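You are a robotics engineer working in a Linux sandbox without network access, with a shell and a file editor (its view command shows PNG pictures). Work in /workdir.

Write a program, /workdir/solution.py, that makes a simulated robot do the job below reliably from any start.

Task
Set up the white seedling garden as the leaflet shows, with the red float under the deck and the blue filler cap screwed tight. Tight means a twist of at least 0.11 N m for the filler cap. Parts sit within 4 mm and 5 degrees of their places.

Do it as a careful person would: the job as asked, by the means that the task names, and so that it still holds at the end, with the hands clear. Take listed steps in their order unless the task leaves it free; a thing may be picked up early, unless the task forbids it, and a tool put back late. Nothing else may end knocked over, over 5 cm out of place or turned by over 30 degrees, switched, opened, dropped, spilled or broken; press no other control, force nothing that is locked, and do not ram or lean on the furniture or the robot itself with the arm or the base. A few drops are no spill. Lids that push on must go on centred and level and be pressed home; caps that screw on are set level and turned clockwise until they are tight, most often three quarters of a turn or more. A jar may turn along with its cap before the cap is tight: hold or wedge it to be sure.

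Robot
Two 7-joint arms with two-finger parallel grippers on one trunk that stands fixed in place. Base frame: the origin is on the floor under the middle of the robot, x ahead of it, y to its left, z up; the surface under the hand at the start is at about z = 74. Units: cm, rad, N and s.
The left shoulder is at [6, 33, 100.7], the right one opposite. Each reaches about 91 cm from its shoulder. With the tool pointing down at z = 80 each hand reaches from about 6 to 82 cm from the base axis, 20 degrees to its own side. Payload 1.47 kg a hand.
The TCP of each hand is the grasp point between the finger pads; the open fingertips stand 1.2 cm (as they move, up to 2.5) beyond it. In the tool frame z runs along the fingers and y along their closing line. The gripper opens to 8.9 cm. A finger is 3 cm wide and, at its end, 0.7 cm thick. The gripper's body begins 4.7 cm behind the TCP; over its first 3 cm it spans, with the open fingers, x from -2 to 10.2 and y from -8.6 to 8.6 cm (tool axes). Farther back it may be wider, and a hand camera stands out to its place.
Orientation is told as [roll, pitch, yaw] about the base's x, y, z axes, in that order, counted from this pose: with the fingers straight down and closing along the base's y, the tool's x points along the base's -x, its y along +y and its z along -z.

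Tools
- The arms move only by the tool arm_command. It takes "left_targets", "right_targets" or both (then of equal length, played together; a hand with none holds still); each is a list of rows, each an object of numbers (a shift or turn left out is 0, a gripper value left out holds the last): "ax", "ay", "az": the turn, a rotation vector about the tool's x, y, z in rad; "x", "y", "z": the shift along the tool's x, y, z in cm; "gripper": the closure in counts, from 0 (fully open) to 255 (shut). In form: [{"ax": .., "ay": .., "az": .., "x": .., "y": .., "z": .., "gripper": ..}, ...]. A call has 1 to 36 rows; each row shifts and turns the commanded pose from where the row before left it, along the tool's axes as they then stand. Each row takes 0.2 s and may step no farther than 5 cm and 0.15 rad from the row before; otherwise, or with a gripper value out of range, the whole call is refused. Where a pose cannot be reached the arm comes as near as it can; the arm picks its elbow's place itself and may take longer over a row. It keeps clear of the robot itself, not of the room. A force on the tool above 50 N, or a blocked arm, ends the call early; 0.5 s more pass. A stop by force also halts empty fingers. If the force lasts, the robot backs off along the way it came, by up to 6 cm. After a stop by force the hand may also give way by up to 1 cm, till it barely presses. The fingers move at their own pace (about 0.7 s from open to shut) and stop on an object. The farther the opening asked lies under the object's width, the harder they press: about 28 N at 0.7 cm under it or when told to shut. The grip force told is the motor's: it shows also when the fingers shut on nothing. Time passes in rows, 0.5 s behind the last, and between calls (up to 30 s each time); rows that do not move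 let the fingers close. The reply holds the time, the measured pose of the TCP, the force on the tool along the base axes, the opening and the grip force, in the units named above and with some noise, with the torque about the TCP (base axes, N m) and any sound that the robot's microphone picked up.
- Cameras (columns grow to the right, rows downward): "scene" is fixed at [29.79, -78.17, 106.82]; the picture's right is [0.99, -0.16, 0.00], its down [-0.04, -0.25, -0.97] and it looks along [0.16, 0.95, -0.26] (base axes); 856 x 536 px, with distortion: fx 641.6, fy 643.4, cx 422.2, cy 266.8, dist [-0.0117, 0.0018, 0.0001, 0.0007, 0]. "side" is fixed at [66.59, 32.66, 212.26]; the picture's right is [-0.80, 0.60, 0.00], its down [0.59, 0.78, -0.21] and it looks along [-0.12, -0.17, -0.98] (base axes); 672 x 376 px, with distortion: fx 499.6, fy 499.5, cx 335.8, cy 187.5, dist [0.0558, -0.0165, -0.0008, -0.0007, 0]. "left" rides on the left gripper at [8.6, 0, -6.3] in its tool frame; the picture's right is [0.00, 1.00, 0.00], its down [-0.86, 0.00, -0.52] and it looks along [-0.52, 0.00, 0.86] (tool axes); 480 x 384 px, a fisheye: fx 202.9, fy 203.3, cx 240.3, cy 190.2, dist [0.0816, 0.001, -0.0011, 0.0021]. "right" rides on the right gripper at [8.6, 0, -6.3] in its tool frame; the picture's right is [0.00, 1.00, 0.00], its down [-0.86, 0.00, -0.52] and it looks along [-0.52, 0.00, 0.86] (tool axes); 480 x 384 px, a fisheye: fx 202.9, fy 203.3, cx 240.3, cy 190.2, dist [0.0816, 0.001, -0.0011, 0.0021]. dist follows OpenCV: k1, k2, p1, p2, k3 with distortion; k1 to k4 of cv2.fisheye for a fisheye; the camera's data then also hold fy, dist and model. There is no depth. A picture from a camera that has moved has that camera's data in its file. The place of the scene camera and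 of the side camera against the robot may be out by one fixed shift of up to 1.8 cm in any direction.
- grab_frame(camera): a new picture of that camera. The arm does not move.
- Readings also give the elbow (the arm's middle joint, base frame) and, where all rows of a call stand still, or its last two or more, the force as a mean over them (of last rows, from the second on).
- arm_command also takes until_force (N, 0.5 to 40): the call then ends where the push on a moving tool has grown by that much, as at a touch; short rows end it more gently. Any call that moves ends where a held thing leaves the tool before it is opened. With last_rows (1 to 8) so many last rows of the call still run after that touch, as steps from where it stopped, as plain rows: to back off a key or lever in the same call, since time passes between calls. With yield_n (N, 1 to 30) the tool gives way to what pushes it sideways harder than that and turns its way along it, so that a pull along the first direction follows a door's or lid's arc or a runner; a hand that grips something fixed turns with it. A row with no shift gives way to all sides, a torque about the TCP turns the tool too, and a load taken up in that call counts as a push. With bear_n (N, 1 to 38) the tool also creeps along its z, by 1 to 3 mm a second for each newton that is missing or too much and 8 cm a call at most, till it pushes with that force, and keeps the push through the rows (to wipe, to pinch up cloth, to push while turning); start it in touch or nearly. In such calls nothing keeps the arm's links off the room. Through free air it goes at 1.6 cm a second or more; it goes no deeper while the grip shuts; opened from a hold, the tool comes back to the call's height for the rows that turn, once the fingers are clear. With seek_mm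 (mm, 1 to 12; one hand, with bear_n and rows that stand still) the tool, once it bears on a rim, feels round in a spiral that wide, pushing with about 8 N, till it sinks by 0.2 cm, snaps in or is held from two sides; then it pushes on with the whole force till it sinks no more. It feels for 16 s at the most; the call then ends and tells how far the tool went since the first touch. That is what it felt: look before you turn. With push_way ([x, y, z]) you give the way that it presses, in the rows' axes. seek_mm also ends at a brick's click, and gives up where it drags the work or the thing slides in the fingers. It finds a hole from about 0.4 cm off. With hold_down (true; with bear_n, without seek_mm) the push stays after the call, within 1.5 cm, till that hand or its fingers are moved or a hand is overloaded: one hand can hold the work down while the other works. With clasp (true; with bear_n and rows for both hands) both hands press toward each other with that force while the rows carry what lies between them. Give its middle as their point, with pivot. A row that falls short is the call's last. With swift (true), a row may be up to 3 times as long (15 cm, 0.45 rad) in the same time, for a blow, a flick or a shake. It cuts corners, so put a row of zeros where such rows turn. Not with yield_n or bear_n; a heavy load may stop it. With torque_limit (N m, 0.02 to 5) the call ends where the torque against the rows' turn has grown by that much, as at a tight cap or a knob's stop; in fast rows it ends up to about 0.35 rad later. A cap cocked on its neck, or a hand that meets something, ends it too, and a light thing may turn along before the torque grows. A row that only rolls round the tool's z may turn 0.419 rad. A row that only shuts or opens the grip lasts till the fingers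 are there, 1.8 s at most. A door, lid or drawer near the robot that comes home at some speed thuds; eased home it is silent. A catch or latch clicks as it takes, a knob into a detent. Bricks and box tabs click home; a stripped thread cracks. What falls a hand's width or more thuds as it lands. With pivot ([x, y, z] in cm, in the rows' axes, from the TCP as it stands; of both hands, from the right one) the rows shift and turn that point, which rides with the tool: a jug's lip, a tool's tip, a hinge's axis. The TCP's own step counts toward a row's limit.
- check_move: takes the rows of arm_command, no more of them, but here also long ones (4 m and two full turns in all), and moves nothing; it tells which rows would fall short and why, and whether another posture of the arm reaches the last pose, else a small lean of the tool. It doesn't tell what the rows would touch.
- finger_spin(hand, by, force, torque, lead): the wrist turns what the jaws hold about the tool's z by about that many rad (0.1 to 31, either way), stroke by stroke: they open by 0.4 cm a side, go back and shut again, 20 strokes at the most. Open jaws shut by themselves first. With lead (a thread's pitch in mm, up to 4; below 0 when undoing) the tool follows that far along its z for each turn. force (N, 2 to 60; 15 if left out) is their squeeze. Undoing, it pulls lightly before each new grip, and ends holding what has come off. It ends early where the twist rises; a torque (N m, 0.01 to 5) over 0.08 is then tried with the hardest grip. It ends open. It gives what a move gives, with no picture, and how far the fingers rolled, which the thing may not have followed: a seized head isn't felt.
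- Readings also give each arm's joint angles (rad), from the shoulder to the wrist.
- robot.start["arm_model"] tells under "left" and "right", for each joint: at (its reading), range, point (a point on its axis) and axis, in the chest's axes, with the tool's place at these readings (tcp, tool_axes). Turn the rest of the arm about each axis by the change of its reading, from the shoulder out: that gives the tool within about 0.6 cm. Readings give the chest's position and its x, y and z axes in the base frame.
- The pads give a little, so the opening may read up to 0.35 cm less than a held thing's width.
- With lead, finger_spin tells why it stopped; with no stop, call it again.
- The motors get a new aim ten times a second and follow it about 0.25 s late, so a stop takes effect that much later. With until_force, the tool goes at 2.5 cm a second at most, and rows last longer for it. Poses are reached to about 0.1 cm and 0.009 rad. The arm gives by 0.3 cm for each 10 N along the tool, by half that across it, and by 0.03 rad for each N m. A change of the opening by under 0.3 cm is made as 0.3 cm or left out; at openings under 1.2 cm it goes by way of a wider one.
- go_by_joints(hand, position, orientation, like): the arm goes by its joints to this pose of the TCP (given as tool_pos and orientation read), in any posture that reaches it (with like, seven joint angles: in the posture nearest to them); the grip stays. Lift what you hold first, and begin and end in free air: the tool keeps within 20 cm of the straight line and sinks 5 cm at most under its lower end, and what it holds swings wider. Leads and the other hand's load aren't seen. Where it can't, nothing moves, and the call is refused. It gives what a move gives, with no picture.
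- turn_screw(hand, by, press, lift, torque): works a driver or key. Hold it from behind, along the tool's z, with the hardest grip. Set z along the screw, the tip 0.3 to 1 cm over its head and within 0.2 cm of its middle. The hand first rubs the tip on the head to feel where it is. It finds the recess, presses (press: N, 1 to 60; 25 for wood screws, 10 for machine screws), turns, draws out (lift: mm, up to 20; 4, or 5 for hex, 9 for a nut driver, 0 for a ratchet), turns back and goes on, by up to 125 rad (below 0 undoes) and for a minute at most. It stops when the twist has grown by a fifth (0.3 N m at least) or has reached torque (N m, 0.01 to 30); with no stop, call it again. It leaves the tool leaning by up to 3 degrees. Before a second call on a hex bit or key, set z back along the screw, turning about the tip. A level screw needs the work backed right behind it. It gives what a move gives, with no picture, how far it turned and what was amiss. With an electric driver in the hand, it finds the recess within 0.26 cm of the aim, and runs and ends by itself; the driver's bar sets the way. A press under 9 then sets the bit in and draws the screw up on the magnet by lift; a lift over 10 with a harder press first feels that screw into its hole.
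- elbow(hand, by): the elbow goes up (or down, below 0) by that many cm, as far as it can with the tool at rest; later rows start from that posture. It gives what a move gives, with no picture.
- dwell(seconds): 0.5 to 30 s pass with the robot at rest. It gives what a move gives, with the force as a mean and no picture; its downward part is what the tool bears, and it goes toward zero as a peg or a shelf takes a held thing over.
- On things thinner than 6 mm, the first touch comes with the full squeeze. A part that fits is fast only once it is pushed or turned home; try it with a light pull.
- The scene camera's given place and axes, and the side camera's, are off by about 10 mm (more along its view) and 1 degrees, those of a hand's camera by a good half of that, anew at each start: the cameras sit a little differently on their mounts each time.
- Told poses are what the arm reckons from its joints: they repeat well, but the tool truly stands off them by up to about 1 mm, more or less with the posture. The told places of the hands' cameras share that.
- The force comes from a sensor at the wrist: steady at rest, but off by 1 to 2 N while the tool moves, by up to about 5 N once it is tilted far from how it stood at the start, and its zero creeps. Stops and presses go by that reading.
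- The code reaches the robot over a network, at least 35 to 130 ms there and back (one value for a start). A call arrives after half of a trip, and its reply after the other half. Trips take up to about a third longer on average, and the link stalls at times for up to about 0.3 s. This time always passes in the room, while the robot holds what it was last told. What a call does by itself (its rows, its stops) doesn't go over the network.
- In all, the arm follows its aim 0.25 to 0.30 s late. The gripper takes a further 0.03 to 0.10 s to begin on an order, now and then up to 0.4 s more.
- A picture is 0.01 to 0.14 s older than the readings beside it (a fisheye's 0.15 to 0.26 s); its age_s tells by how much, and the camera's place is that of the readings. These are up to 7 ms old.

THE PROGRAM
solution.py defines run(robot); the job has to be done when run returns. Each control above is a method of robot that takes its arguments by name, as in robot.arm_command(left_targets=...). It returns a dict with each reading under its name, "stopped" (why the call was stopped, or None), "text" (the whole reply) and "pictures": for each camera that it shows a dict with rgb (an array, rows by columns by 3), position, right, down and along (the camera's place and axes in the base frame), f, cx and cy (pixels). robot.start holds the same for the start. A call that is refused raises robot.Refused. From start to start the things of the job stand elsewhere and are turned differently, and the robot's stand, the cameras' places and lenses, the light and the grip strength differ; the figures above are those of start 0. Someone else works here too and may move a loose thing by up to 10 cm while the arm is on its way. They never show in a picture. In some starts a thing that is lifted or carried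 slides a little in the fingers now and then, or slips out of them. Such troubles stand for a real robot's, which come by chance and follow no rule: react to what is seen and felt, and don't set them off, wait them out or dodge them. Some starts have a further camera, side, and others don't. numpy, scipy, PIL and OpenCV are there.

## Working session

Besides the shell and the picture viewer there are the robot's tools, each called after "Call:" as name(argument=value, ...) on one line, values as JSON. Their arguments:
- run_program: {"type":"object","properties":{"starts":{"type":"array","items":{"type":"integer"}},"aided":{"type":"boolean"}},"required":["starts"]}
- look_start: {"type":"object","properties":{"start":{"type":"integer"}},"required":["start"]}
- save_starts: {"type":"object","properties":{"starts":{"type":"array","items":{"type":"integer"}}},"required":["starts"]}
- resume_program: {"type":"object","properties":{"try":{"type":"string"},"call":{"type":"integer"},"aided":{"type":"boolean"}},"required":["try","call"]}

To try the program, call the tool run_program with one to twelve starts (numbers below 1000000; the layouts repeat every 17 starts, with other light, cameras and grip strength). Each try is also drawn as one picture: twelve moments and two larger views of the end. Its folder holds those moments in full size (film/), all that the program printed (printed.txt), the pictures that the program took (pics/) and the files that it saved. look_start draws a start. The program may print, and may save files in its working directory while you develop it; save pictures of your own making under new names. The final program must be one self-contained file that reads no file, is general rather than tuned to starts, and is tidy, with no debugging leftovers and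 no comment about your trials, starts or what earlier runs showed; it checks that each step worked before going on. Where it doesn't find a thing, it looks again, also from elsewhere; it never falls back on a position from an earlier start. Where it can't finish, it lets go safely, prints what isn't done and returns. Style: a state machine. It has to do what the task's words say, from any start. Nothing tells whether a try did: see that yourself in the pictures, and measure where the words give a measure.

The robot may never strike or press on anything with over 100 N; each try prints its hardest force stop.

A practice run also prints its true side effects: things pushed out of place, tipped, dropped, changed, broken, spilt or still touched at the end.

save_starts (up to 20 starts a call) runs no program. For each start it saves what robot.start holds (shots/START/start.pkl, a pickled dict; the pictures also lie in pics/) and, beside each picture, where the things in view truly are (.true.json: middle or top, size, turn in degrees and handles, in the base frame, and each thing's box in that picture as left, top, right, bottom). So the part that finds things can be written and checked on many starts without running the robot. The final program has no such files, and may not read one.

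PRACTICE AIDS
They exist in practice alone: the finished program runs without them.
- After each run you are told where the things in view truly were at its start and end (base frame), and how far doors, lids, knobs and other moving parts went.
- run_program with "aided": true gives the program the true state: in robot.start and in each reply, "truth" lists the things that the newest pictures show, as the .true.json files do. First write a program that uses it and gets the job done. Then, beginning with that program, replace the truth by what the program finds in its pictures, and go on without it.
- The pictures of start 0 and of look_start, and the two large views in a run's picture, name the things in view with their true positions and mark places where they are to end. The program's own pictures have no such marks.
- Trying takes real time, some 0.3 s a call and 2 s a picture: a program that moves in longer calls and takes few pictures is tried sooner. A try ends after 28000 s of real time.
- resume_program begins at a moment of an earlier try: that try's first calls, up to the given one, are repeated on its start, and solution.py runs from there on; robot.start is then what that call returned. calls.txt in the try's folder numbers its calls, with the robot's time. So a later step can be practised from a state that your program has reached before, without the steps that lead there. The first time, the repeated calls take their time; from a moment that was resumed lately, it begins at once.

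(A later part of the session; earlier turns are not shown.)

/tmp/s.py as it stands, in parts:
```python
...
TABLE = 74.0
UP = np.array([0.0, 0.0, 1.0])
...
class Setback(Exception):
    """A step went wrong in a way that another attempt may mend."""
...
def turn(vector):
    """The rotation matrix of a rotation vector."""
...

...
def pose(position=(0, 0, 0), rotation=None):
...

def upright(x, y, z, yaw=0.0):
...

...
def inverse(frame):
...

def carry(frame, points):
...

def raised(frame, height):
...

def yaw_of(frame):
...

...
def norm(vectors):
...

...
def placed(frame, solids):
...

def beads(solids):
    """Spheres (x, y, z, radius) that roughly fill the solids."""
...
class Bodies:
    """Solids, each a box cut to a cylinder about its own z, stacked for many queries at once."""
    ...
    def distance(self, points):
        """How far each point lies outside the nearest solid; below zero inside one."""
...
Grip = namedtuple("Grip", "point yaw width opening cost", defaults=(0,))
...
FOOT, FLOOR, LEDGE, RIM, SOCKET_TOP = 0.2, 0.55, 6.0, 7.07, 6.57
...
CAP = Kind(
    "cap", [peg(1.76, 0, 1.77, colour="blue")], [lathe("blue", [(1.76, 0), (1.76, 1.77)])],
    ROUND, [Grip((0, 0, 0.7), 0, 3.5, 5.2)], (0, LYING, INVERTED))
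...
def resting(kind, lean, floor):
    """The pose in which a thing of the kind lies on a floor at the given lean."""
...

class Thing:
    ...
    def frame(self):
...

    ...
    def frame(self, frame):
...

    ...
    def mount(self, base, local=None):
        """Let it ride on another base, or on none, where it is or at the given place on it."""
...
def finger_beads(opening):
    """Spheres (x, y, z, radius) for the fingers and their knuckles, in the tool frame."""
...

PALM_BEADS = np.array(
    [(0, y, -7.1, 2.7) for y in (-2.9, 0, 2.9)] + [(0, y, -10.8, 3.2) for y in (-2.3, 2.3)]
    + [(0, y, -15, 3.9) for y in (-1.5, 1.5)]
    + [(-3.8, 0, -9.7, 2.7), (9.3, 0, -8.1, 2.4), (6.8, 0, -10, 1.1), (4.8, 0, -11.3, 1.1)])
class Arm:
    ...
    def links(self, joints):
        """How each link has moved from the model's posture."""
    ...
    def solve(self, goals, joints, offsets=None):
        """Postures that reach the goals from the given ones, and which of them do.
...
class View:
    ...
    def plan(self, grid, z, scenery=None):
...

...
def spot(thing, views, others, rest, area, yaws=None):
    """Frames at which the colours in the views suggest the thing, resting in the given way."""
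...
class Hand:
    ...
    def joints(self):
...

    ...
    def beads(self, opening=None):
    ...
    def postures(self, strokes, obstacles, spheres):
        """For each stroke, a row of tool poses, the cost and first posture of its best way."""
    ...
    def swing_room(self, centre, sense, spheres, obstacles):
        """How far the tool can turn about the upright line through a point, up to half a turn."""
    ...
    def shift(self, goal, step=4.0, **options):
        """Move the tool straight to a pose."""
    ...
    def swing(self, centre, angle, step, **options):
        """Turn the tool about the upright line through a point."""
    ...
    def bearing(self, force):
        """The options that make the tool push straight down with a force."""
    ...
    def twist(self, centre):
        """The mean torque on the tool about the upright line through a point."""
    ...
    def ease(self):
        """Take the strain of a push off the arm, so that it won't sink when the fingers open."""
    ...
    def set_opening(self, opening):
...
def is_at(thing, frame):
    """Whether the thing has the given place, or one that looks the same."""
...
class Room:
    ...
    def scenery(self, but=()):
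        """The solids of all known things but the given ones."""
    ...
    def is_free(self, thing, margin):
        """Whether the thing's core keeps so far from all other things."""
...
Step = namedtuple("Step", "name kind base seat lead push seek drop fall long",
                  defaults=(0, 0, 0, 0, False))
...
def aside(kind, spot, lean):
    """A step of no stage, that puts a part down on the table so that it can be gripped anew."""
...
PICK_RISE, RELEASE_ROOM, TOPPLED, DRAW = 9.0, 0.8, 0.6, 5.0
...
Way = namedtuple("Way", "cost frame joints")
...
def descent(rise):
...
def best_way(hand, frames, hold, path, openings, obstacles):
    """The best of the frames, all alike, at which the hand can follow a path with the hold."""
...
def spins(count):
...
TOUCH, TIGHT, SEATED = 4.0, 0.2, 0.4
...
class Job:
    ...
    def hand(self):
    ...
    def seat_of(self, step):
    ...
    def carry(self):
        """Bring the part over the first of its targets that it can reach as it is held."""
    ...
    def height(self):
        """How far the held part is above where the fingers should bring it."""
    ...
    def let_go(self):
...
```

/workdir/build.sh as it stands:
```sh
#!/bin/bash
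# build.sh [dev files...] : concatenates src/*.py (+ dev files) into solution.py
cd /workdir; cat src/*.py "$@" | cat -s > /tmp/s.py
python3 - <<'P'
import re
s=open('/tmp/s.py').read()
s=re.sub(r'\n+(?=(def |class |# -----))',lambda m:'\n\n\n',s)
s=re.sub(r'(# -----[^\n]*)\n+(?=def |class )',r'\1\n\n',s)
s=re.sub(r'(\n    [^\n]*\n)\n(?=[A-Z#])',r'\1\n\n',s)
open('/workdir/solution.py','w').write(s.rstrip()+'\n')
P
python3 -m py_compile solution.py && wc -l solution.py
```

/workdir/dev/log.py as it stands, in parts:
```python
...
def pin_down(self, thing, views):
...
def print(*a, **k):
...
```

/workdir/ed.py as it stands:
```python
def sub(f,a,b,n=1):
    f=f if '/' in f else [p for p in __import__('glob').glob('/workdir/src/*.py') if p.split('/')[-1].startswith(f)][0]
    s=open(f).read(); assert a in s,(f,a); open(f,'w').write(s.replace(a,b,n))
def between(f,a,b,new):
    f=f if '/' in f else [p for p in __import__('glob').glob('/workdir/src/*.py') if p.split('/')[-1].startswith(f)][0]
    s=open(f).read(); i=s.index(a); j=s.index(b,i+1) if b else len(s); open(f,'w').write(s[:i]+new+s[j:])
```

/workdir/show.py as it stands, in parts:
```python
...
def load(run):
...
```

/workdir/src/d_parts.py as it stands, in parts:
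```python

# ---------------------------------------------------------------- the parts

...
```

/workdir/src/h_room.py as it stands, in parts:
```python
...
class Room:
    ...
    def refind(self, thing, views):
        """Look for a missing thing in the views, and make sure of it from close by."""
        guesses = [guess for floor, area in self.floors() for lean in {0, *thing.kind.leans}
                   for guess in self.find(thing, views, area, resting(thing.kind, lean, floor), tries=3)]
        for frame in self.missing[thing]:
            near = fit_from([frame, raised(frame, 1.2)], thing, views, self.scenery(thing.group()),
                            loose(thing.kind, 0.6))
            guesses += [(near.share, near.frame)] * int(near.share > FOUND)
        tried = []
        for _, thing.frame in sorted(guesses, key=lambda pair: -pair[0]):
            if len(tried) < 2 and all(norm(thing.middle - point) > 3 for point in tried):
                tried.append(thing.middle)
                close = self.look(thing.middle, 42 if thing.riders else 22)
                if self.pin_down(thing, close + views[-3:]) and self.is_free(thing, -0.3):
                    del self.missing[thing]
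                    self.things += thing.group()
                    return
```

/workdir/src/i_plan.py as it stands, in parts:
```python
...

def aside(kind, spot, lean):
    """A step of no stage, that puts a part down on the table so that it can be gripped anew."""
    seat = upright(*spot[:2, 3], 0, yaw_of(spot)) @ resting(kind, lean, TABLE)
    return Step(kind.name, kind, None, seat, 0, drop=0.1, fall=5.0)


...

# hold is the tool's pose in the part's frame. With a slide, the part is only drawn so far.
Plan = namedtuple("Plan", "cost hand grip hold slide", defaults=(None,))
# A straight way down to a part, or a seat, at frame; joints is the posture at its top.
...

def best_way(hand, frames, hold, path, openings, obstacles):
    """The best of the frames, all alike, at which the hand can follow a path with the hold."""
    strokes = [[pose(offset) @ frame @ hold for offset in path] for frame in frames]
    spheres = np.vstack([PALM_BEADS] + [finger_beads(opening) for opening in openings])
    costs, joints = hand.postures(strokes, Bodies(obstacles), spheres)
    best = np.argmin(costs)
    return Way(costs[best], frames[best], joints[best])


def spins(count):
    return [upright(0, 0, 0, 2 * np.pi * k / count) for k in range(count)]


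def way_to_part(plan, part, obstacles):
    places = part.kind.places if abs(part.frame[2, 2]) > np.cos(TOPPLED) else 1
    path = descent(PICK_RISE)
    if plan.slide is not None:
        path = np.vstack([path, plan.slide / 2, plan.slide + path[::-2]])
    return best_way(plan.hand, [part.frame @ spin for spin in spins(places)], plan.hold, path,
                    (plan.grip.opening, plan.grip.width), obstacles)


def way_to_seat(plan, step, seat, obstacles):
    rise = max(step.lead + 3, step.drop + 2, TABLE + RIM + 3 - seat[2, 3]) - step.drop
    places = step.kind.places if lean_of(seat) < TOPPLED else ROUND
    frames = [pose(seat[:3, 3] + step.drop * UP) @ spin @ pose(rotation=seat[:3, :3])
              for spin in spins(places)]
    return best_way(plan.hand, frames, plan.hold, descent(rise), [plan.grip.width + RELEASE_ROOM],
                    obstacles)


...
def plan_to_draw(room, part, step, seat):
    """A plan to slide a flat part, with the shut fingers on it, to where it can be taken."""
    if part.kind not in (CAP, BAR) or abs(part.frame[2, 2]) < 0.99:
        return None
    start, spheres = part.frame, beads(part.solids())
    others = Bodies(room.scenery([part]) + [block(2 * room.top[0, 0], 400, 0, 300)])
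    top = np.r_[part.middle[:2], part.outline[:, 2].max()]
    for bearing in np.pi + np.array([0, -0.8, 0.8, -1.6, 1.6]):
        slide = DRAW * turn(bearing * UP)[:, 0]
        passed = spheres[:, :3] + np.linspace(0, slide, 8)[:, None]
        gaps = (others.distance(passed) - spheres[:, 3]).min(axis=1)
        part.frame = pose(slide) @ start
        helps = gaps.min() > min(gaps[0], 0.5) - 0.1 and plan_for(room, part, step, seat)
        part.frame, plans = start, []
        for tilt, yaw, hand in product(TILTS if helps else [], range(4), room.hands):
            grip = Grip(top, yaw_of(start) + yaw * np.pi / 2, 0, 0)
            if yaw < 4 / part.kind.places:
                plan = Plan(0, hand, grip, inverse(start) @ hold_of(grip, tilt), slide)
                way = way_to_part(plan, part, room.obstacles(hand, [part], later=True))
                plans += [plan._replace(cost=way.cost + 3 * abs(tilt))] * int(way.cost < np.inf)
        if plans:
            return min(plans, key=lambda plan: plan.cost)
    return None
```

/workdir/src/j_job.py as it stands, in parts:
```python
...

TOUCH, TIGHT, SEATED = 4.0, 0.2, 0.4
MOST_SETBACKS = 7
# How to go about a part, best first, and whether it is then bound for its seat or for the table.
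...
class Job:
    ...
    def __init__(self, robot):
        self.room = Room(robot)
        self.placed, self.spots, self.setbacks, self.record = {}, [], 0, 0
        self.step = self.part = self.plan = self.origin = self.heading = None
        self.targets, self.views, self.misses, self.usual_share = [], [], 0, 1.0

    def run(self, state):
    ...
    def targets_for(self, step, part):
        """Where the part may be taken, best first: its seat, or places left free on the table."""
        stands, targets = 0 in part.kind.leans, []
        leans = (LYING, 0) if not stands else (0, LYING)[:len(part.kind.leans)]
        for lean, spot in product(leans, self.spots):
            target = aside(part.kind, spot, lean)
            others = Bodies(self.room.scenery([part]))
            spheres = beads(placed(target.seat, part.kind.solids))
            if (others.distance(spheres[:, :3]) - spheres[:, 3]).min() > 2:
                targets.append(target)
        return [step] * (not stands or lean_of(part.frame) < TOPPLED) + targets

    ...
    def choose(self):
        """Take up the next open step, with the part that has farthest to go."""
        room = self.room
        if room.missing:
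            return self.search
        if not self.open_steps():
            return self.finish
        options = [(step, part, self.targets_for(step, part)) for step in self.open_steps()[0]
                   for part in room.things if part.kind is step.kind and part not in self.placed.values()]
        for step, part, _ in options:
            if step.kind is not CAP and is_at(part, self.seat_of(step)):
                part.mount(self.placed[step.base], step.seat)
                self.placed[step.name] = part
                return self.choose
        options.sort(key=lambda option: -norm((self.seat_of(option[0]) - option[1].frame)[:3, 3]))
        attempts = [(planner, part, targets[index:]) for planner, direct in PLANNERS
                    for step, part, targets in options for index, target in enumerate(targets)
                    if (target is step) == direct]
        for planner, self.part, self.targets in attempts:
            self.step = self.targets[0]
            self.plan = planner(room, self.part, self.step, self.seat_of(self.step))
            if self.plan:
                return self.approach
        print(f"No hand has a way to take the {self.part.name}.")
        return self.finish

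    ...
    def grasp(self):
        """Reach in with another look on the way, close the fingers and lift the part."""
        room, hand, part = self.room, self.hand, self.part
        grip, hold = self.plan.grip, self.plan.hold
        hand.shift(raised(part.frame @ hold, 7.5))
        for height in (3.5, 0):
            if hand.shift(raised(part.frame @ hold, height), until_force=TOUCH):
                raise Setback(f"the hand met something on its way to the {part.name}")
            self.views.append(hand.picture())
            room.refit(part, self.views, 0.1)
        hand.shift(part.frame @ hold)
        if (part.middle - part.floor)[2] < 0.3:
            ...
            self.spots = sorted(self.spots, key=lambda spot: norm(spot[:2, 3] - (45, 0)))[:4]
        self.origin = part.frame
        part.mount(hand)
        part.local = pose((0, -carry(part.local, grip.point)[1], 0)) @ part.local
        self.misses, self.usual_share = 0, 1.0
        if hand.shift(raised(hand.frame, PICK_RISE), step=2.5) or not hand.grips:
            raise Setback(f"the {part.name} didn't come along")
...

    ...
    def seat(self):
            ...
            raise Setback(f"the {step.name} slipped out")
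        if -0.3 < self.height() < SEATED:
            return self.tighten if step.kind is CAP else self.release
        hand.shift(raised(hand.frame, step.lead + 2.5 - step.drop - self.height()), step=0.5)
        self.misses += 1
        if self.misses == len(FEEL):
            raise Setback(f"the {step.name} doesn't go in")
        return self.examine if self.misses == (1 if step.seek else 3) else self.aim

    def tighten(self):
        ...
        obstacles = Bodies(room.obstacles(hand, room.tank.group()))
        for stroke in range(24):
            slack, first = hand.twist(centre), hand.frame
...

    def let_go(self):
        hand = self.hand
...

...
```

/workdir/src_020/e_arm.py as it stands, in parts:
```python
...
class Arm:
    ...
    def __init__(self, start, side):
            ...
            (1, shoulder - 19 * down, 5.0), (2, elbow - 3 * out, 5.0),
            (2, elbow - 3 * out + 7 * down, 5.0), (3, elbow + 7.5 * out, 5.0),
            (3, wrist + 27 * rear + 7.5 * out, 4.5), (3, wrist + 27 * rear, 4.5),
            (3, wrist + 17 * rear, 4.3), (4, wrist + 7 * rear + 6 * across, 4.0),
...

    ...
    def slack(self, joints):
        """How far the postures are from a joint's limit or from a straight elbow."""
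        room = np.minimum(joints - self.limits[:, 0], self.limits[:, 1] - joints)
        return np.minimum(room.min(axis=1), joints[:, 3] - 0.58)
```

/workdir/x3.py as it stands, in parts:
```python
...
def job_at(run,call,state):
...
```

```bash
cd /workdir && cat > x5.py <<'E'
from x3 import *
j=job_at('028_start84',309,'grasp'); h=j.room.left; a=h.arm; q=h.joints[None]; t=h.frame
def sv(a,q):
    L=a.links(q[None])[0]; t=L[6]@a.tip; ax=np.einsum('kij,kj->ki',L[:,:3,:3],a.axes); p=np.einsum('kij,kj->ki',L[:,:3,:3],a.points)+L[:,:3,3]
    return np.linalg.svd(np.c_[np.cross(ax,t[:3,3]-p)/30,ax])[1][-1]
for z in range(0,10):
    q,g=a.solve(raised(t,-z)[None],q); print(z,q[0],g,round(sv(a,q[0]),3),carry(a.links(q)[0,3],a.points[3]))
rows=pickle.load(open('/tmp/rows.pkl','rb')); A={'left':a,'right':j.room.right.arm}
for r in sorted(rows,key=lambda r:min(sv(A[r[1]],r[2]),sv(A[r[1]],r[3])))[:8]: print(r[0],r[1][0],r[2][:6],r[3][:6],round(sv(A[r[1]],r[2]),3),round(sv(A[r[1]],r[3]),3))
print()
for r in sorted(rows,key=lambda r:-abs(r[3]-r[2])[:3].max())[:8]: print(r[0],r[1][0],r[2][:6],r[3][:6],round(sv(A[r[1]],r[2]),3),round(sv(A[r[1]],r[3]),3))
E
python3 x5.py; grep -h "^  arm" runs/02[68]_*/trace.txt | wc -l; python3 - <<'E'
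import glob,re
for d in sorted(glob.glob('/workdir/runs/02[0-8]_*/trace.txt')):
    prev=None
    for l in open(d):
        if l.startswith('  go'): prev=None
        m=re.match(r'  arm .*?\[([-\d.,]+)\] m.* el ([-\d.]+) ([\d.]+)s',l)
        if m:
            p=[float(x) for x in m[1].split(',')]; e=float(m[2]); mv=sum((a-b)**2 for a,b in zip(p,prev[0]))**.5 if prev else 0
            if prev and abs(e-prev[1])>max(3,0.7*mv) and abs(e-prev[1])<25 and 'torque' not in l and mv>0.5: print(d[14:25],prev,p,e,m[3])
            prev=(p,e)
E
```

```text
0 [-1.24 -0.2   1.28  2.35 -0.15  1.06  2.19] [ True] 0.155 [  9.34  27.25 129.7 ]
1 [-1.28 -0.16  1.32  2.36 -0.2   1.04  2.24] [ True] 0.127 [  9.91  28.28 129.81]
2 [-1.34 -0.1   1.39  2.37 -0.26  1.02  2.29] [ True] 0.088 [ 10.54  29.79 129.93]
3 [-1.42  0.04  1.48  2.37 -0.42  1.04  2.43] [ True] 0.039 [ 11.43  33.94 129.94]
4 [-1.32  0.15  1.39  2.37 -0.53  1.05  2.52] [ True] 0.105 [ 12.29  36.79 129.54]
5 [-1.25  0.2   1.33  2.37 -0.59  1.05  2.57] [ True] 0.145 [ 13.03  38.13 129.15]
6 [-1.2   0.24  1.28  2.37 -0.64  1.05  2.61] [ True] 0.177 [ 13.76  39.2  128.75]
7 [-1.16  0.28  1.23  2.37 -0.69  1.04  2.65] [ True] 0.205 [ 14.48  40.1  128.32]
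8 [-1.12  0.32  1.19  2.37 -0.73  1.03  2.69] [ True] 0.23 [ 15.2   40.88 127.88]
9 [-1.09  0.36  1.15  2.37 -0.77  1.03  2.72] [ True] 0.254 [ 15.92  41.58 127.41]
77 l [ 1.4   0.23 -1.51  2.3   0.12  0.89] [ 0.97  0.44 -1.04  2.35  0.4   0.67] 0.132 0.312
75 r [-1.34 -0.44  1.17  2.43  0.49  0.95] [-1.84 -0.24  1.75  2.52  0.41  0.61] 0.279 0.139
81 r [ 0.14  0.78  0.06  0.85 -0.03  1.35] [ 0.16  0.77  0.01  1.13 -0.01  1.09] 0.144 0.222
82 l [ 0.05  0.99 -0.    0.85 -0.    1.15] [ 0.05  1.09 -0.    0.94 -0.    0.96] 0.144 0.175
82 r [-0.02  0.73  0.    0.89  0.    1.51] [-0.02  0.71  0.    1.2   0.    1.24] 0.156 0.239
84 l [-0.48 -0.39  0.51  2.7  -0.26  0.61] [-0.75 -0.07  0.71  2.72 -0.82  0.39] 0.323 0.16
83 l [-0.04  0.94 -0.01  0.92  0.03  0.98] [-0.04  1.03 -0.01  1.02  0.03  0.79] 0.17 0.205
74 l [-0.16  0.98  0.02  0.92  0.05  0.87] [-0.16  1.09  0.03  0.99  0.05  0.69] 0.173 0.2

75 r [-1.34 -0.44  1.17  2.43  0.49  0.95] [-1.84 -0.24  1.75  2.52  0.41  0.61] 0.279 0.139
85 r [ 1.59 -0.43 -1.41  2.31 -0.52  0.98] [ 1.99 -0.45 -1.89  2.38 -0.66  0.73] 0.239 0.275
77 l [ 1.4   0.23 -1.51  2.3   0.12  0.89] [ 0.97  0.44 -1.04  2.35  0.4   0.67] 0.132 0.312
77 r [-1.68 -0.44  1.49  2.27  0.54  0.99] [-2.02 -0.5   1.91  2.33  0.72  0.77] 0.242 0.311
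74 r [-0.79  0.23  1.05  2.25 -0.77  0.43] [-0.5   0.44  0.71  2.22 -1.26  0.35] 0.204 0.213
86 l [-0.44 -0.37  0.53  2.68 -0.27  0.82] [-0.59 -0.04  0.62  2.71 -0.68  0.59] 0.357 0.235
84 l [-0.48 -0.39  0.51  2.7  -0.26  0.61] [-0.75 -0.07  0.71  2.72 -0.82  0.39] 0.323 0.16
78 l [-0.43 -0.35  0.56  2.66 -0.26  0.84] [-0.57 -0.03  0.65  2.69 -0.66  0.61] 0.352 0.237
5082
020_start63 ([71.77, -17.87, 84.15], -22.6) [71.95, -18.43, 84.17] -32.38 5.1
020_start63 ([71.61, -18.09, 84.15], -26.99) [72.12, -18.27, 84.15] -30.3 4.9
020_start68 ([57.68, 10.13, 84.16], -15.8) [57.28, 9.67, 84.06] -25.2 4.6
020_start68 ([57.64, 10.19, 84.09], -15.71) [57.33, 9.57, 84.13] -25.51 4.5
020_start68 ([57.67, 10.13, 84.06], -15.62) [57.18, 9.73, 84.06] -24.9 4.5
020_start68 ([57.52, 10.17, 84.01], -15.51) [57.5, 9.58, 84.03] -24.79 4.6
026_start74 ([74.02, -7.43, 83.95], -21.29) [74.32, -7.85, 83.96] -25.59 3.0
026_start74 ([74.11, -7.33, 84.16], -21.43) [74.26, -7.86, 84.12] -25.58 3.0
026_start74 ([74.01, -7.33, 83.99], -21.48) [74.31, -7.86, 84.03] -25.6 3.2
026_start74 ([73.99, -7.43, 83.81], -21.81) [74.39, -7.86, 83.88] -25.6 3.1
026_start75 ([24.86, -13.66, 77.9], -32.7) [24.81, -13.66, 86.89] -39.08 1.4
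026_start75 ([53.92, -21.73, 84.34], -29.09) [53.14, -21.96, 84.32] -32.22 4.8
028_start79 ([70.54, -6.27, 84.08], -20.52) [71.02, -6.59, 84.08] -25.1 4.7
028_start81 ([74.5, -9.3, 83.97], -22.5) [74.72, -9.78, 83.98] -26.51 3.0
028_start84 ([43.03, 37.13, 87.3], 28.9) [43.26, 37.45, 84.29] 35.82 3.0
028_start84 ([43.26, 37.45, 84.29], 35.82) [43.28, 37.42, 92.28] 25.79 3.8
```

```bash
cd /workdir && python3 - <<'E'
from ed import *
sub('e','''        """How far the postures are from a joint's limit or from a straight elbow."""
        room = np.minimum(joints - self.limits[:, 0], self.limits[:, 1] - joints)
        return np.minimum(room.min(axis=1), joints[:, 3] - 0.58)''','''        """How far the postures are from a joint's limit, a straight elbow or a locked shoulder.

        Near that lock, a small move of the tool swings the elbow far out.
        """
        room = np.minimum(joints - self.limits[:, 0], self.limits[:, 1] - joints).min(axis=1)
        lock = np.hypot(joints[:, 1], np.cos(joints[:, 2]))
        return np.min([room, joints[:, 3] - 0.58, lock - 0.3], axis=0)''')
sub('e','(3, elbow + 7.5 * out, 5.0)','(3, elbow + 7.5 * out, 6.3)')
sub('e','(3, wrist + 27 * rear + 7.5 * out, 4.5)','(3, wrist + 27 * rear + 7.5 * out, 5.8)')
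between('i','def aside(','# ------','''def aside(kind, seat):
    """A step of no stage, that puts a part down so that it can be gripped anew."""
    return Step(kind.name, kind, None, seat, 0, drop=0.1, fall=5.0)


''')
sub('i','''# hold is the tool's pose in the part's frame. With a slide, the part is only drawn so far.
Plan = namedtuple("Plan", "cost hand grip hold slide", defaults=(None,))''','''# hold is the tool's pose in the part's frame. With a slide, the part is only drawn so far. Once
# a plan is under way, the hand may come closer to things by leeway than it was planned to.
Plan = namedtuple("Plan", "cost hand grip hold slide leeway", defaults=(None, 0))''')
between('i','def best_way(','def spins(','''def best_way(plan, kind, frames, path, openings, obstacles):
    """The best of the frames, all alike, at which the hand can follow a path with its hold.

    On the neck, the cap needs a little room to turn anticlockwise and much to turn clockwise.
    """
    strokes = [[pose(offset) @ frame @ plan.hold for offset in path] for frame in frames]
    spheres = np.vstack([PALM_BEADS] + [finger_beads(opening) for opening in openings])
    costs, joints = plan.hand.postures(strokes, Bodies(obstacles), spheres - (0, 0, 0, plan.leeway))
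    if kind is CAP and frames[0][2, 3] > TABLE + LEDGE:
        free = np.cumprod([np.roll(np.isfinite(costs), k) for k in range(-1, 9)], axis=0)
        costs += np.where(free[3], 0.4 * np.sum(free == 0, axis=0), np.inf)
    best = np.argmin(costs)
    return Way(costs[best], frames[best], joints[best])


''')
sub('i','''    return best_way(plan.hand, [part.frame @ spin for spin in spins(places)], plan.hold, path,
''','''    return best_way(plan, part.kind, [part.frame @ spin for spin in spins(places)], path,
''')
sub('i','''    return best_way(plan.hand, frames, plan.hold, descent(rise), [plan.grip.width + RELEASE_ROOM],
                    obstacles)''','''    return best_way(plan, step.kind, frames, descent(rise), [plan.grip.width + RELEASE_ROOM], obstacles)''')
sub('i','''            grip = Grip(top, yaw_of(start) + yaw * np.pi / 2, 0, 0)
            if yaw < 4 / part.kind.places:
''','''            heading = yaw_of(start) + yaw * np.pi / 2
            grip = Grip(top - 1.3 * np.sign(tilt) * turn(heading * UP)[:, 0], heading, 0, 0)
            if yaw < 4 / part.kind.places:
''')
sub('j','''            target = aside(part.kind, spot, lean)
            others = Bodies(self.room.scenery([part]))
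            spheres = beads(placed(target.seat, part.kind.solids))
            if (others.distance(spheres[:, :3]) - spheres[:, 3]).min() > 2:
                targets.append(target)
''','''            seat = raised(spot, -spot[2, 3]) @ resting(part.kind, lean, TABLE)
            spheres = beads(placed(seat, part.kind.solids))
            if (others.distance(spheres[:, :3]) - spheres[:, 3]).min() > 2:
                targets.append(aside(part.kind, seat))
''')
sub('j','''        stands, targets = 0 in part.kind.leans, []
''','''        stands, targets, others = 0 in part.kind.leans, [], Bodies(self.room.scenery([part]))
''')
sub('j','''            if self.plan:
                return self.approach
''','''            if self.plan:
                self.plan = self.plan._replace(leeway=LEEWAY)
                return self.approach
''')
sub('j','TOUCH, TIGHT, SEATED = 4.0, 0.2, 0.4\nMOST_SETBACKS = 7','TOUCH, TIGHT, SEATED, LEEWAY = 4.0, 0.2, 0.4, 0.25\nMOST_SETBACKS, MOST_STROKES = 7, 40')
sub('j','''        self.origin = part.frame
        part.mount(hand)
        part.local = pose((0, -carry(part.local, grip.point)[1], 0)) @ part.local
        self.misses, self.usual_share = 0, 1.0
''','''        self.origin, self.misses, self.usual_share = part.frame, 0, 1.0
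        self.targets.append(aside(part.kind, part.frame))
        part.mount(hand)
        part.local = pose((0, -carry(part.local, grip.point)[1], 0)) @ part.local
        if part.kind is CAP and is_at(part, raised(self.seat_of(self.step), 0.35)):
            return self.tighten
''')
sub('j','''        if -0.3 < self.height() < SEATED:
            return self.tighten if step.kind is CAP else self.release
''','''        if -0.3 < self.height() < SEATED:
            self.strokes = 0
            return self.tighten if step.kind is CAP else self.release
        if step.kind is CAP:
            hand.swing(self.part.middle, UNHOOK, 0.09)
''')
sub('j','''        self.targets, self.views, self.misses, self.usual_share = [], [], 0, 1.0
''','''        self.targets, self.views, self.misses, self.strokes, self.usual_share = [], [], 0, 0, 1.0
''')
sub('j','''MOST_SETBACKS, MOST_STROKES = 7, 40
''','''MOST_SETBACKS, MOST_STROKES = 7, 40
# The cap would lift the deck, unless it is first turned back so far past where it was set on.
UNHOOK = 0.25
''')
between('j','        for stroke in range(24):','    def let_go','''        for self.strokes in range(self.strokes + 1, self.strokes + MOST_STROKES):
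            slack, first = hand.twist(centre), hand.frame
            angle = hand.swing_room(centre, -1, hand.beads(), obstacles) + 0.3
            if angle < 0 and hand.swing(centre, angle, 0.09, torque_limit=0.15, **hand.bearing(6)):
                for _ in range(7):
                    hand.swing(centre, -0.06, 0.03, **hand.bearing(6))
                    if hand.twist(centre) - slack > TIGHT:
                        hand.ease()
                        if self.strokes > 1:
                            return self.release
                        hand.swing(centre, yaw_of(first @ inverse(hand.frame)) % (2 * np.pi) + UNHOOK, 0.09)
                        raise Setback("the cap is cocked on its neck")
            hand.ease()
            hand.set_opening(grip.width + RELEASE_ROOM)
            hand.shift(upright(*centre, yaw_of(cap.frame)) @ hold)
            hand.swing(centre, hand.swing_room(centre, 1, hand.beads(), obstacles), 0.14)
            hand.shift(upright(*centre, yaw_of(cap.frame)) @ hold)
            hand.set_opening(0)
            cap.local = inverse(hold)
            if not hand.grips:
                break
        self.let_go()
        raise Setback("the cap doesn't get tight")

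''')
sub('h','''                if self.pin_down(thing, close + views[-3:]) and self.is_free(thing, -0.3):
''','''                there = self.pin_down(thing, close + views[-3:])
                stayed = any(norm((thing.frame - frame)[:3, 3]) < 2 for frame in self.missing[thing])
                if there and (stayed or self.is_free(thing, -0.3)):
''')
E
cat plans.py; ./build.sh dev/log.py; (time python3 plans.py 0 1 2 3 4 5 6 7 8 > o1.txt) 2>&1 | grep real & python3 plans.py 9 10 11 12 13 14 15 16 > o2.txt; wait; cat o1.txt o2.txt | cut -c1-260
```

```text
"""plans.py [layouts] : offline planner check through all steps"""
from show import *
R=pickle.load(open('rooms.pkl','rb'))
def make(n):
    start,st=R[n]; room=Room.__new__(Room); room.readings=start; room.left,room.right=room.hands=[Hand(room,x) for x in HANDS]; set_room(room,st)
    for h in room.hands:
        y=min(32,room.wall-22) if h.side=='left' else -46
        c,j=h.postures([[upright(30,y,114,a)@pose(rotation=TOOL_DOWN)] for a in range(6)],Bodies(room.obstacles(h)),h.beads()); h.home=j[np.argmin(c)]
    job=Job.__new__(Job); job.room=room; job.placed={'tank':room.tank}; job.spots=[]; job.plan=None
    return room,job
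if __name__=='__main__':
  import builtins
  for n in map(int,sys.argv[1:]):
    room,job=make(n); o=f'{n}:'; t0=time.time()
    while job.open_steps():
        r=job.choose()
        if r==job.approach:
            if job.plan.slide is not None: o+=f' DRAW{job.plan.slide[:2].round()}/{job.plan.cost:.1f}'; job.part.frame=pose(job.plan.slide)@job.part.frame; continue
            p=job.plan; t=np.arcsin(p.hold[2,0]); 
            if p.cost>2.6 or not job.step.base or job.step.kind in (CAP,BAR): o+=f" {job.step.name[:3]}{p.hand.side[0].upper()}{t*100:+.0f}/{p.cost:.1f}{'' if job.step.base else 'ASIDE'}"
        else:
            job.step=job.open_steps()[0][0]; job.part=[t for t in room.things if t.kind is job.step.kind and t not in job.placed.values()][0]; o+=f' [NO {job.step.name} {job.part.frame[:2,3].round()}]'
        job.part.mount(job.placed[job.step.base],job.step.seat); job.placed[job.step.name]=job.part
    print(o,round(time.time()-t0),flush=True)
2111 solution.py
real	2m45.202s
0: filR+0/0.6 lamL+0/0.5 12
1: filR+0/0.7 lamR+0/0.6 17
2: filR+0/0.6 netL+52/2.8 lamR+0/1.0 24
3: DRAW[-5.  0.]/3.4 filR+15/1.8 lamR+0/1.0 20
4: filR+0/0.4 lamL+0/2.0 12
5: filR+0/0.4 lamR+15/1.3 14
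6: filR+30/1.4 posR+78/3.3 DRAW[-5.  0.]/0.2 lamL+78/3.2 33
7: filR+15/2.1 lamR+0/1.2 13
8: filR+0/0.5 DRAW[-5.  0.]/0.1 lamR+0/0.3 18
9: filR+0/0.9 lamR+0/0.5 11
10: filR+0/0.7 lamR+0/0.3 17
11: filR+15/0.9 lamL+15/1.5 19
12: filR+15/1.3 netL+60/2.8 lamR+30/2.5 23
13: filR+30/1.7 lamL+60/2.8 24
14: filR+0/0.6 pluL+69/2.9 lamR+0/0.9 18
15: filR+0/0.4 lamR+0/1.1 19
16: filR+0/0.6 lamR+0/0.5 17
```

```bash
cd /workdir && python3 - <<'E'
from ed import *
sub('j',"if part.kind is CAP and is_at(part, raised(self.seat_of(self.step), 0.35)):","if part.kind is CAP and self.step.base and is_at(part, raised(self.seat_of(self.step), 0.35)):")
E
f(){ sed -n "/^\[$2\]/,/^\[$3\]/p" runs/028_start$1/trace.txt | grep -v "^  go\|^  arm.*s $\|^  pic" | sed 's/  */ /g; s/\[ /[/g' | cut -c1-${4:-120}; }; grep -h -B2 "seems to have slid" runs/028_start{79,85,89}/trace.txt | grep -v "^--\|SAY" | sed 's/  */ /g; s/\[ /[/g' | cut -c1-110; grep -h -A40 "EXAMINE" runs/028_start{79,85,89}/trace.txt | grep -v "^  go\|^  pic" | grep -A2 EXAMINE | grep "fit\|best" | sed 's/  */ /g; s/\[ /[/g' | cut -c1-110
```

```text
 fit net cup 0.45 24 d [-0.13 0.01 -0.06 -0.02 -0.84 -0. ] e [0.2 0.2 0. ]
 best net cup 0.68 37 d [-0.5 0.02 0.45 -0.02 0.15 -0. ] lean 0.00 e [0.4 0.4 -0.5]
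 fit net cup 0.41 22 d [-0.06 -0.02 0.06 0.02 -0.3 -0. ] e [0.2 0.1 -0. ]
 best net cup 0.65 34 d [-0.37 0.04 0.41 -0.05 -0.51 -0. ] lean 0.01 e [0.4 0.4 -0.4]
 fit plug 0.61 42 d [0.01 0.04 0.02 -0.06 0.31 -0.01] e [0.1 0. 0. ]
 best plug 0.83 74 d [-1. -0.01 2.25 0.01 -1.83 0. ] lean 0.03 e [-0.7 0.4 -2.3]
 fit plug 0.52 19 d [-0.01 0.01 0. -0.01 -0.13 0. ] e [0.1 0.1 -0. ]
 best plug 0.83 36 d [-1.04 0. 1.62 -0.01 1.55 -0. ] lean 0.03 e [-0.8 0.2 -1.7]
 fit net cup 0.43 23 d [-0.02 -0.05 0.12 0.06 -0.42 0. ] e [0.1 0. -0.1]
 best net cup 0.58 32 d [-0.55 0. 0.5 0.01 -0.36 -0. ] lean 0.01 e [0.6 0.1 -0.5]
 fit net cup 0.49 25 d [-0.03 -0.02 0.1 0.03 -0.68 0. ] e [0.1 0. -0.1]
 best net cup 0.60 35 d [-0.46 -0. 0.38 0.01 0.53 0. ] lean 0.01 e [0.5 0.1 -0.4]
 fit net cup 0.50 26 d [-0.06 0.02 0.02 -0.02 -0.33 -0. ] e [0.1 0.2 0. ]
 best net cup 0.62 33 d [-0.28 0.07 0.31 -0.08 -0.82 -0.01] lean 0.01 e [0.2 0.4 -0.3]
 fit net cup 0.60 108 d [-0.15 0.08 0.08 -0.09 -0.35 -0. ] e [0.1 0.2 -0.1]
 best net cup 0.61 111 d [-0.34 0.08 0.16 -0.1 1.3 -0.01] lean 0.02 e [0.2 0.3 -0.2]
 fit net cup 0.61 172 d [-0.02 0. -0. -0.01 0.09 -0. ] e [0. 0.1 -0. ]
 best net cup 0.62 172 d [-0.05 0.01 0.01 -0.01 0.42 -0. ] lean 0.00 e [0. 0.1 -0. ]
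 fit plug 0.71 96 d [0.02 0.03 -0.03 -0.05 0.06 -0.01] e [0.1 0.1 0. ]
 best plug 0.73 96 d [0.07 0.04 -0.06 -0.06 -0.45 -0.01] lean 0.00 e [0.1 0. 0.1]
 fit plug 0.73 137 d [-0.02 -0. -0.02 0.01 -0.3 0. ] e [0. 0.1 0.1]
 best plug 0.73 136 d [-0.02 -0.01 -0.01 0.01 -0.33 0. ] lean 0.01 e [0. 0.1 0.1]
 fit net cup 0.49 90 d [-0.07 -0.01 0.02 0. -0.35 0. ] e [0.1 -0. -0. ]
 best net cup 0.51 94 d [-0.13 0.01 0.05 -0.01 0.2 0. ] lean 0.00 e [0.2 -0. -0.1]
 fit net cup 0.61 113 d [-0.03 -0. 0. -0.01 -0. -0. ] e [0.1 0. 0. ]
 best net cup 0.61 112 d [-0.05 -0. 0. -0.01 0.18 0. ] lean 0.00 e [0.1 0. 0. ]
 fit net cup 0.67 192 d [-0.08 0.05 0.04 -0.05 0.09 -0. ] e [0.1 0.1 -0. ]
 best net cup 0.67 197 d [-0.23 0.07 0.1 -0.05 1.05 -0.01] lean 0.02 e [0.1 0.2 -0.1]
```

```bash
cd /workdir && sed -n '/APPROACH.*purple/,/APPROACH.*yellow/p' runs/028_start83/trace.txt | grep -v "^  go\|^  arm.*s $" | sed 's/  */ /g; s/\[ /[/g' | awk '/^ pic/{printf "%s", $0; next} {print}' | cut -c1-130 | head -48
```

```text
[944] APPROACH t=1247 purple marker [62.21 -32.55] right cost 0.5 tilt 0.00
 pic 132 fit rack 0.76 476 d [0. 0.03 0. 0. 0. 0.04]
 fit purple marker 0.88 46 d [0.05 -0. 0. 0. 0. 0. ] e [0.1 -0.1 0. ]
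[948] GRASP t=1252
 pic 133 fit rack 0.74 844 d [-0. 0. 0. 0. 0. -0.02]
 fit purple marker 0.89 92 d [-0.01 0. 0. 0. 0. -0. ] e [0.1 -0.1 0. ]
 pic 134 fit rack 0.73 1124 d [0. -0. 0. 0. 0. 0.02]
 fit purple marker 0.87 133 d [-0.01 -0. 0. 0. 0. 0. ] e [0.1 -0.1 0. ]
[958] CARRY t=1265
[961] AIM t=1269
 pic 135 fit purple marker 0.68 26 d [0.08 -0.01 -0.02 0.01 1.98 -0. ] e [0.2 -0. 0. ]
 best purple marker 0.79 32 d [-0.81 0.02 0.5 -0.03 8.52 0. ] lean 0.15 e [-0.3 -0.1 -0.5]
 fit tank 0.84 290 d [0.01 -0.01 0. 0. 0. 0.01] e [0.1 -0.2 0. ]
 pic 136 fit purple marker 0.76 56 d [0.08 -0.01 -0.05 0.01 2.51 0. ] e [0.2 -0.1 0. ]
 fit tank 0.82 540 d [-0.01 0.01 0. 0. 0. -0. ] e [0.1 -0.2 0. ]
[967] SEAT t=1275
 arm {'until_force': 4.0} [64.35,-8.39,86.94] m[0.04 0.01 1.64] F [0.5,0.5,0.1] T [-0.04,0.04,-0.01] w 2.4 g 27.8 el -24.7 1.8s st
[971] AIM t=1281
 pic 137 fit purple marker 0.72 27 d [0.06 -0.01 -0.05 0.02 1.54 -0. ] e [0.4 0. 0.1]
 best purple marker 0.77 31 d [-0.79 0.04 0.47 -0.06 7.7 -0. ] lean 0.14 e [-0.2 -0.1 -0.4]
 fit tank 0.80 273 d [-0.01 -0.02 0. 0. 0. 0.01] e [0.1 -0.2 0. ]
 pic 138 fit purple marker 0.59 43 d [0. -0.02 -0.03 0.02 0.46 -0. ] e [0.4 -0.1 0.1]
 best purple marker 0.73 51 d [-0.27 0.05 0.16 -0.07 -2.94 0.01] lean 0.06 e [-0. -0.1 -0.1]
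 fit tank 0.72 470 d [0. -0.01 0. 0. 0. -0.01] e [0.1 -0.2 0. ]
[977] SEAT t=1286
 arm {'until_force': 4.0} [64.39,-8.42,86.93] m[-0. 0.01 1.67] F [0.1,0.2,-0.3] T [-0.02,0.01,-0.01] w 2.4 g 27.7 el -24.6 1.7s st
[981] AIM t=1292
 pic 139 fit purple marker 0.59 24 d [0.09 -0.02 -0.03 0.02 1.98 -0. ] e [0.6 0. 0.1]
 best purple marker 0.67 28 d [-0.89 0.02 0.55 -0.03 10.27 0. ] lean 0.18 e [0. -0. -0.3]
 fit tank 0.81 305 d [-0.05 0.01 0. 0. 0. 0.02] e [0.1 -0.2 0. ]
 pic 140 fit purple marker 0.72 52 d [-0.07 0.01 0.02 -0.02 -1.78 0. ] e [0.2 0. 0. ]
 best purple marker 0.79 59 d [-0.88 0.06 0.56 -0.09 2.58 0. ] lean 0.05 e [-0.4 -0.1 -0.4]
 fit tank 0.73 515 d [-0.01 -0.01 0. 0. 0. -0.01] e [0.1 -0.2 0. ]
[987] SEAT t=1298
 arm {'until_force': 4.0} [64.17,-8.4,86.95] m[0.07 0.03 1.68] F [0.2,0.1,0.0] T [-0.02,0.03,0.0] w 2.4 g 27.6 el -24.72 2.0s stop
[991] EXAMINE t=1304
 pic 141 pic 142 pic 143 pic 144 fit purple marker 0.53 103 d [-0.07 0. 0.08 -0.02 -1.46 -0.01] e [0.1 0. 0. ]
 best purple marker 0.57 106 d [0.02 -0. 0.04 0. -3.08 -0.01] lean 0.05 e [0.1 0. 0. ]
[1005] CARRY t=1325
[1006] AIM t=1329
 pic 145 fit purple marker 0.77 29 d [-0.04 0.04 0.01 -0.05 -0.83 0. ] e [0. -0.1 -0. ]
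 fit tank 0.80 275 d [0.02 0.01 0. 0. 0. -0. ] e [0.1 -0.2 0. ]
 pic 146 fit purple marker 0.74 52 d [-0.01 0.01 0.01 -0.02 -0.28 0.01] e [0. -0.1 -0. ]
 best purple marker 0.73 51 d [-0.05 0.01 0.04 -0.02 -0.09 0.01] lean 0.00 e [-0. -0.1 -0. ]
 fit tank 0.79 524 d [-0.01 -0.02 0. 0. 0. -0. ] e [0.1 -0.2 0. ]
[1012] SEAT t=1335
 arm {'until_force': 4.0} [64.39,-8.21,85.73] m[0.01 0.01 0.35] F [0.1,0.2,0.2] T [-0.03,0.03,-0.01] w 2.4 g 27.8 el -24.71 3.4s s
[1015] RELEASE t=1340 off [0.01 0.16 -0.05 0.2 -0.07 179.86]
```

```bash
cd /workdir && python3 t9.py 3.5 028_83:135:purple 028_83:135:purple:n 028_83:134:purple 028_83:143:purple:n 028_79:51:net:h4.5 028_85:55:net:h4.5 028_79:76:plug:h4.5 028_79:92:plug:h4.5
```

```text
(no output)
```

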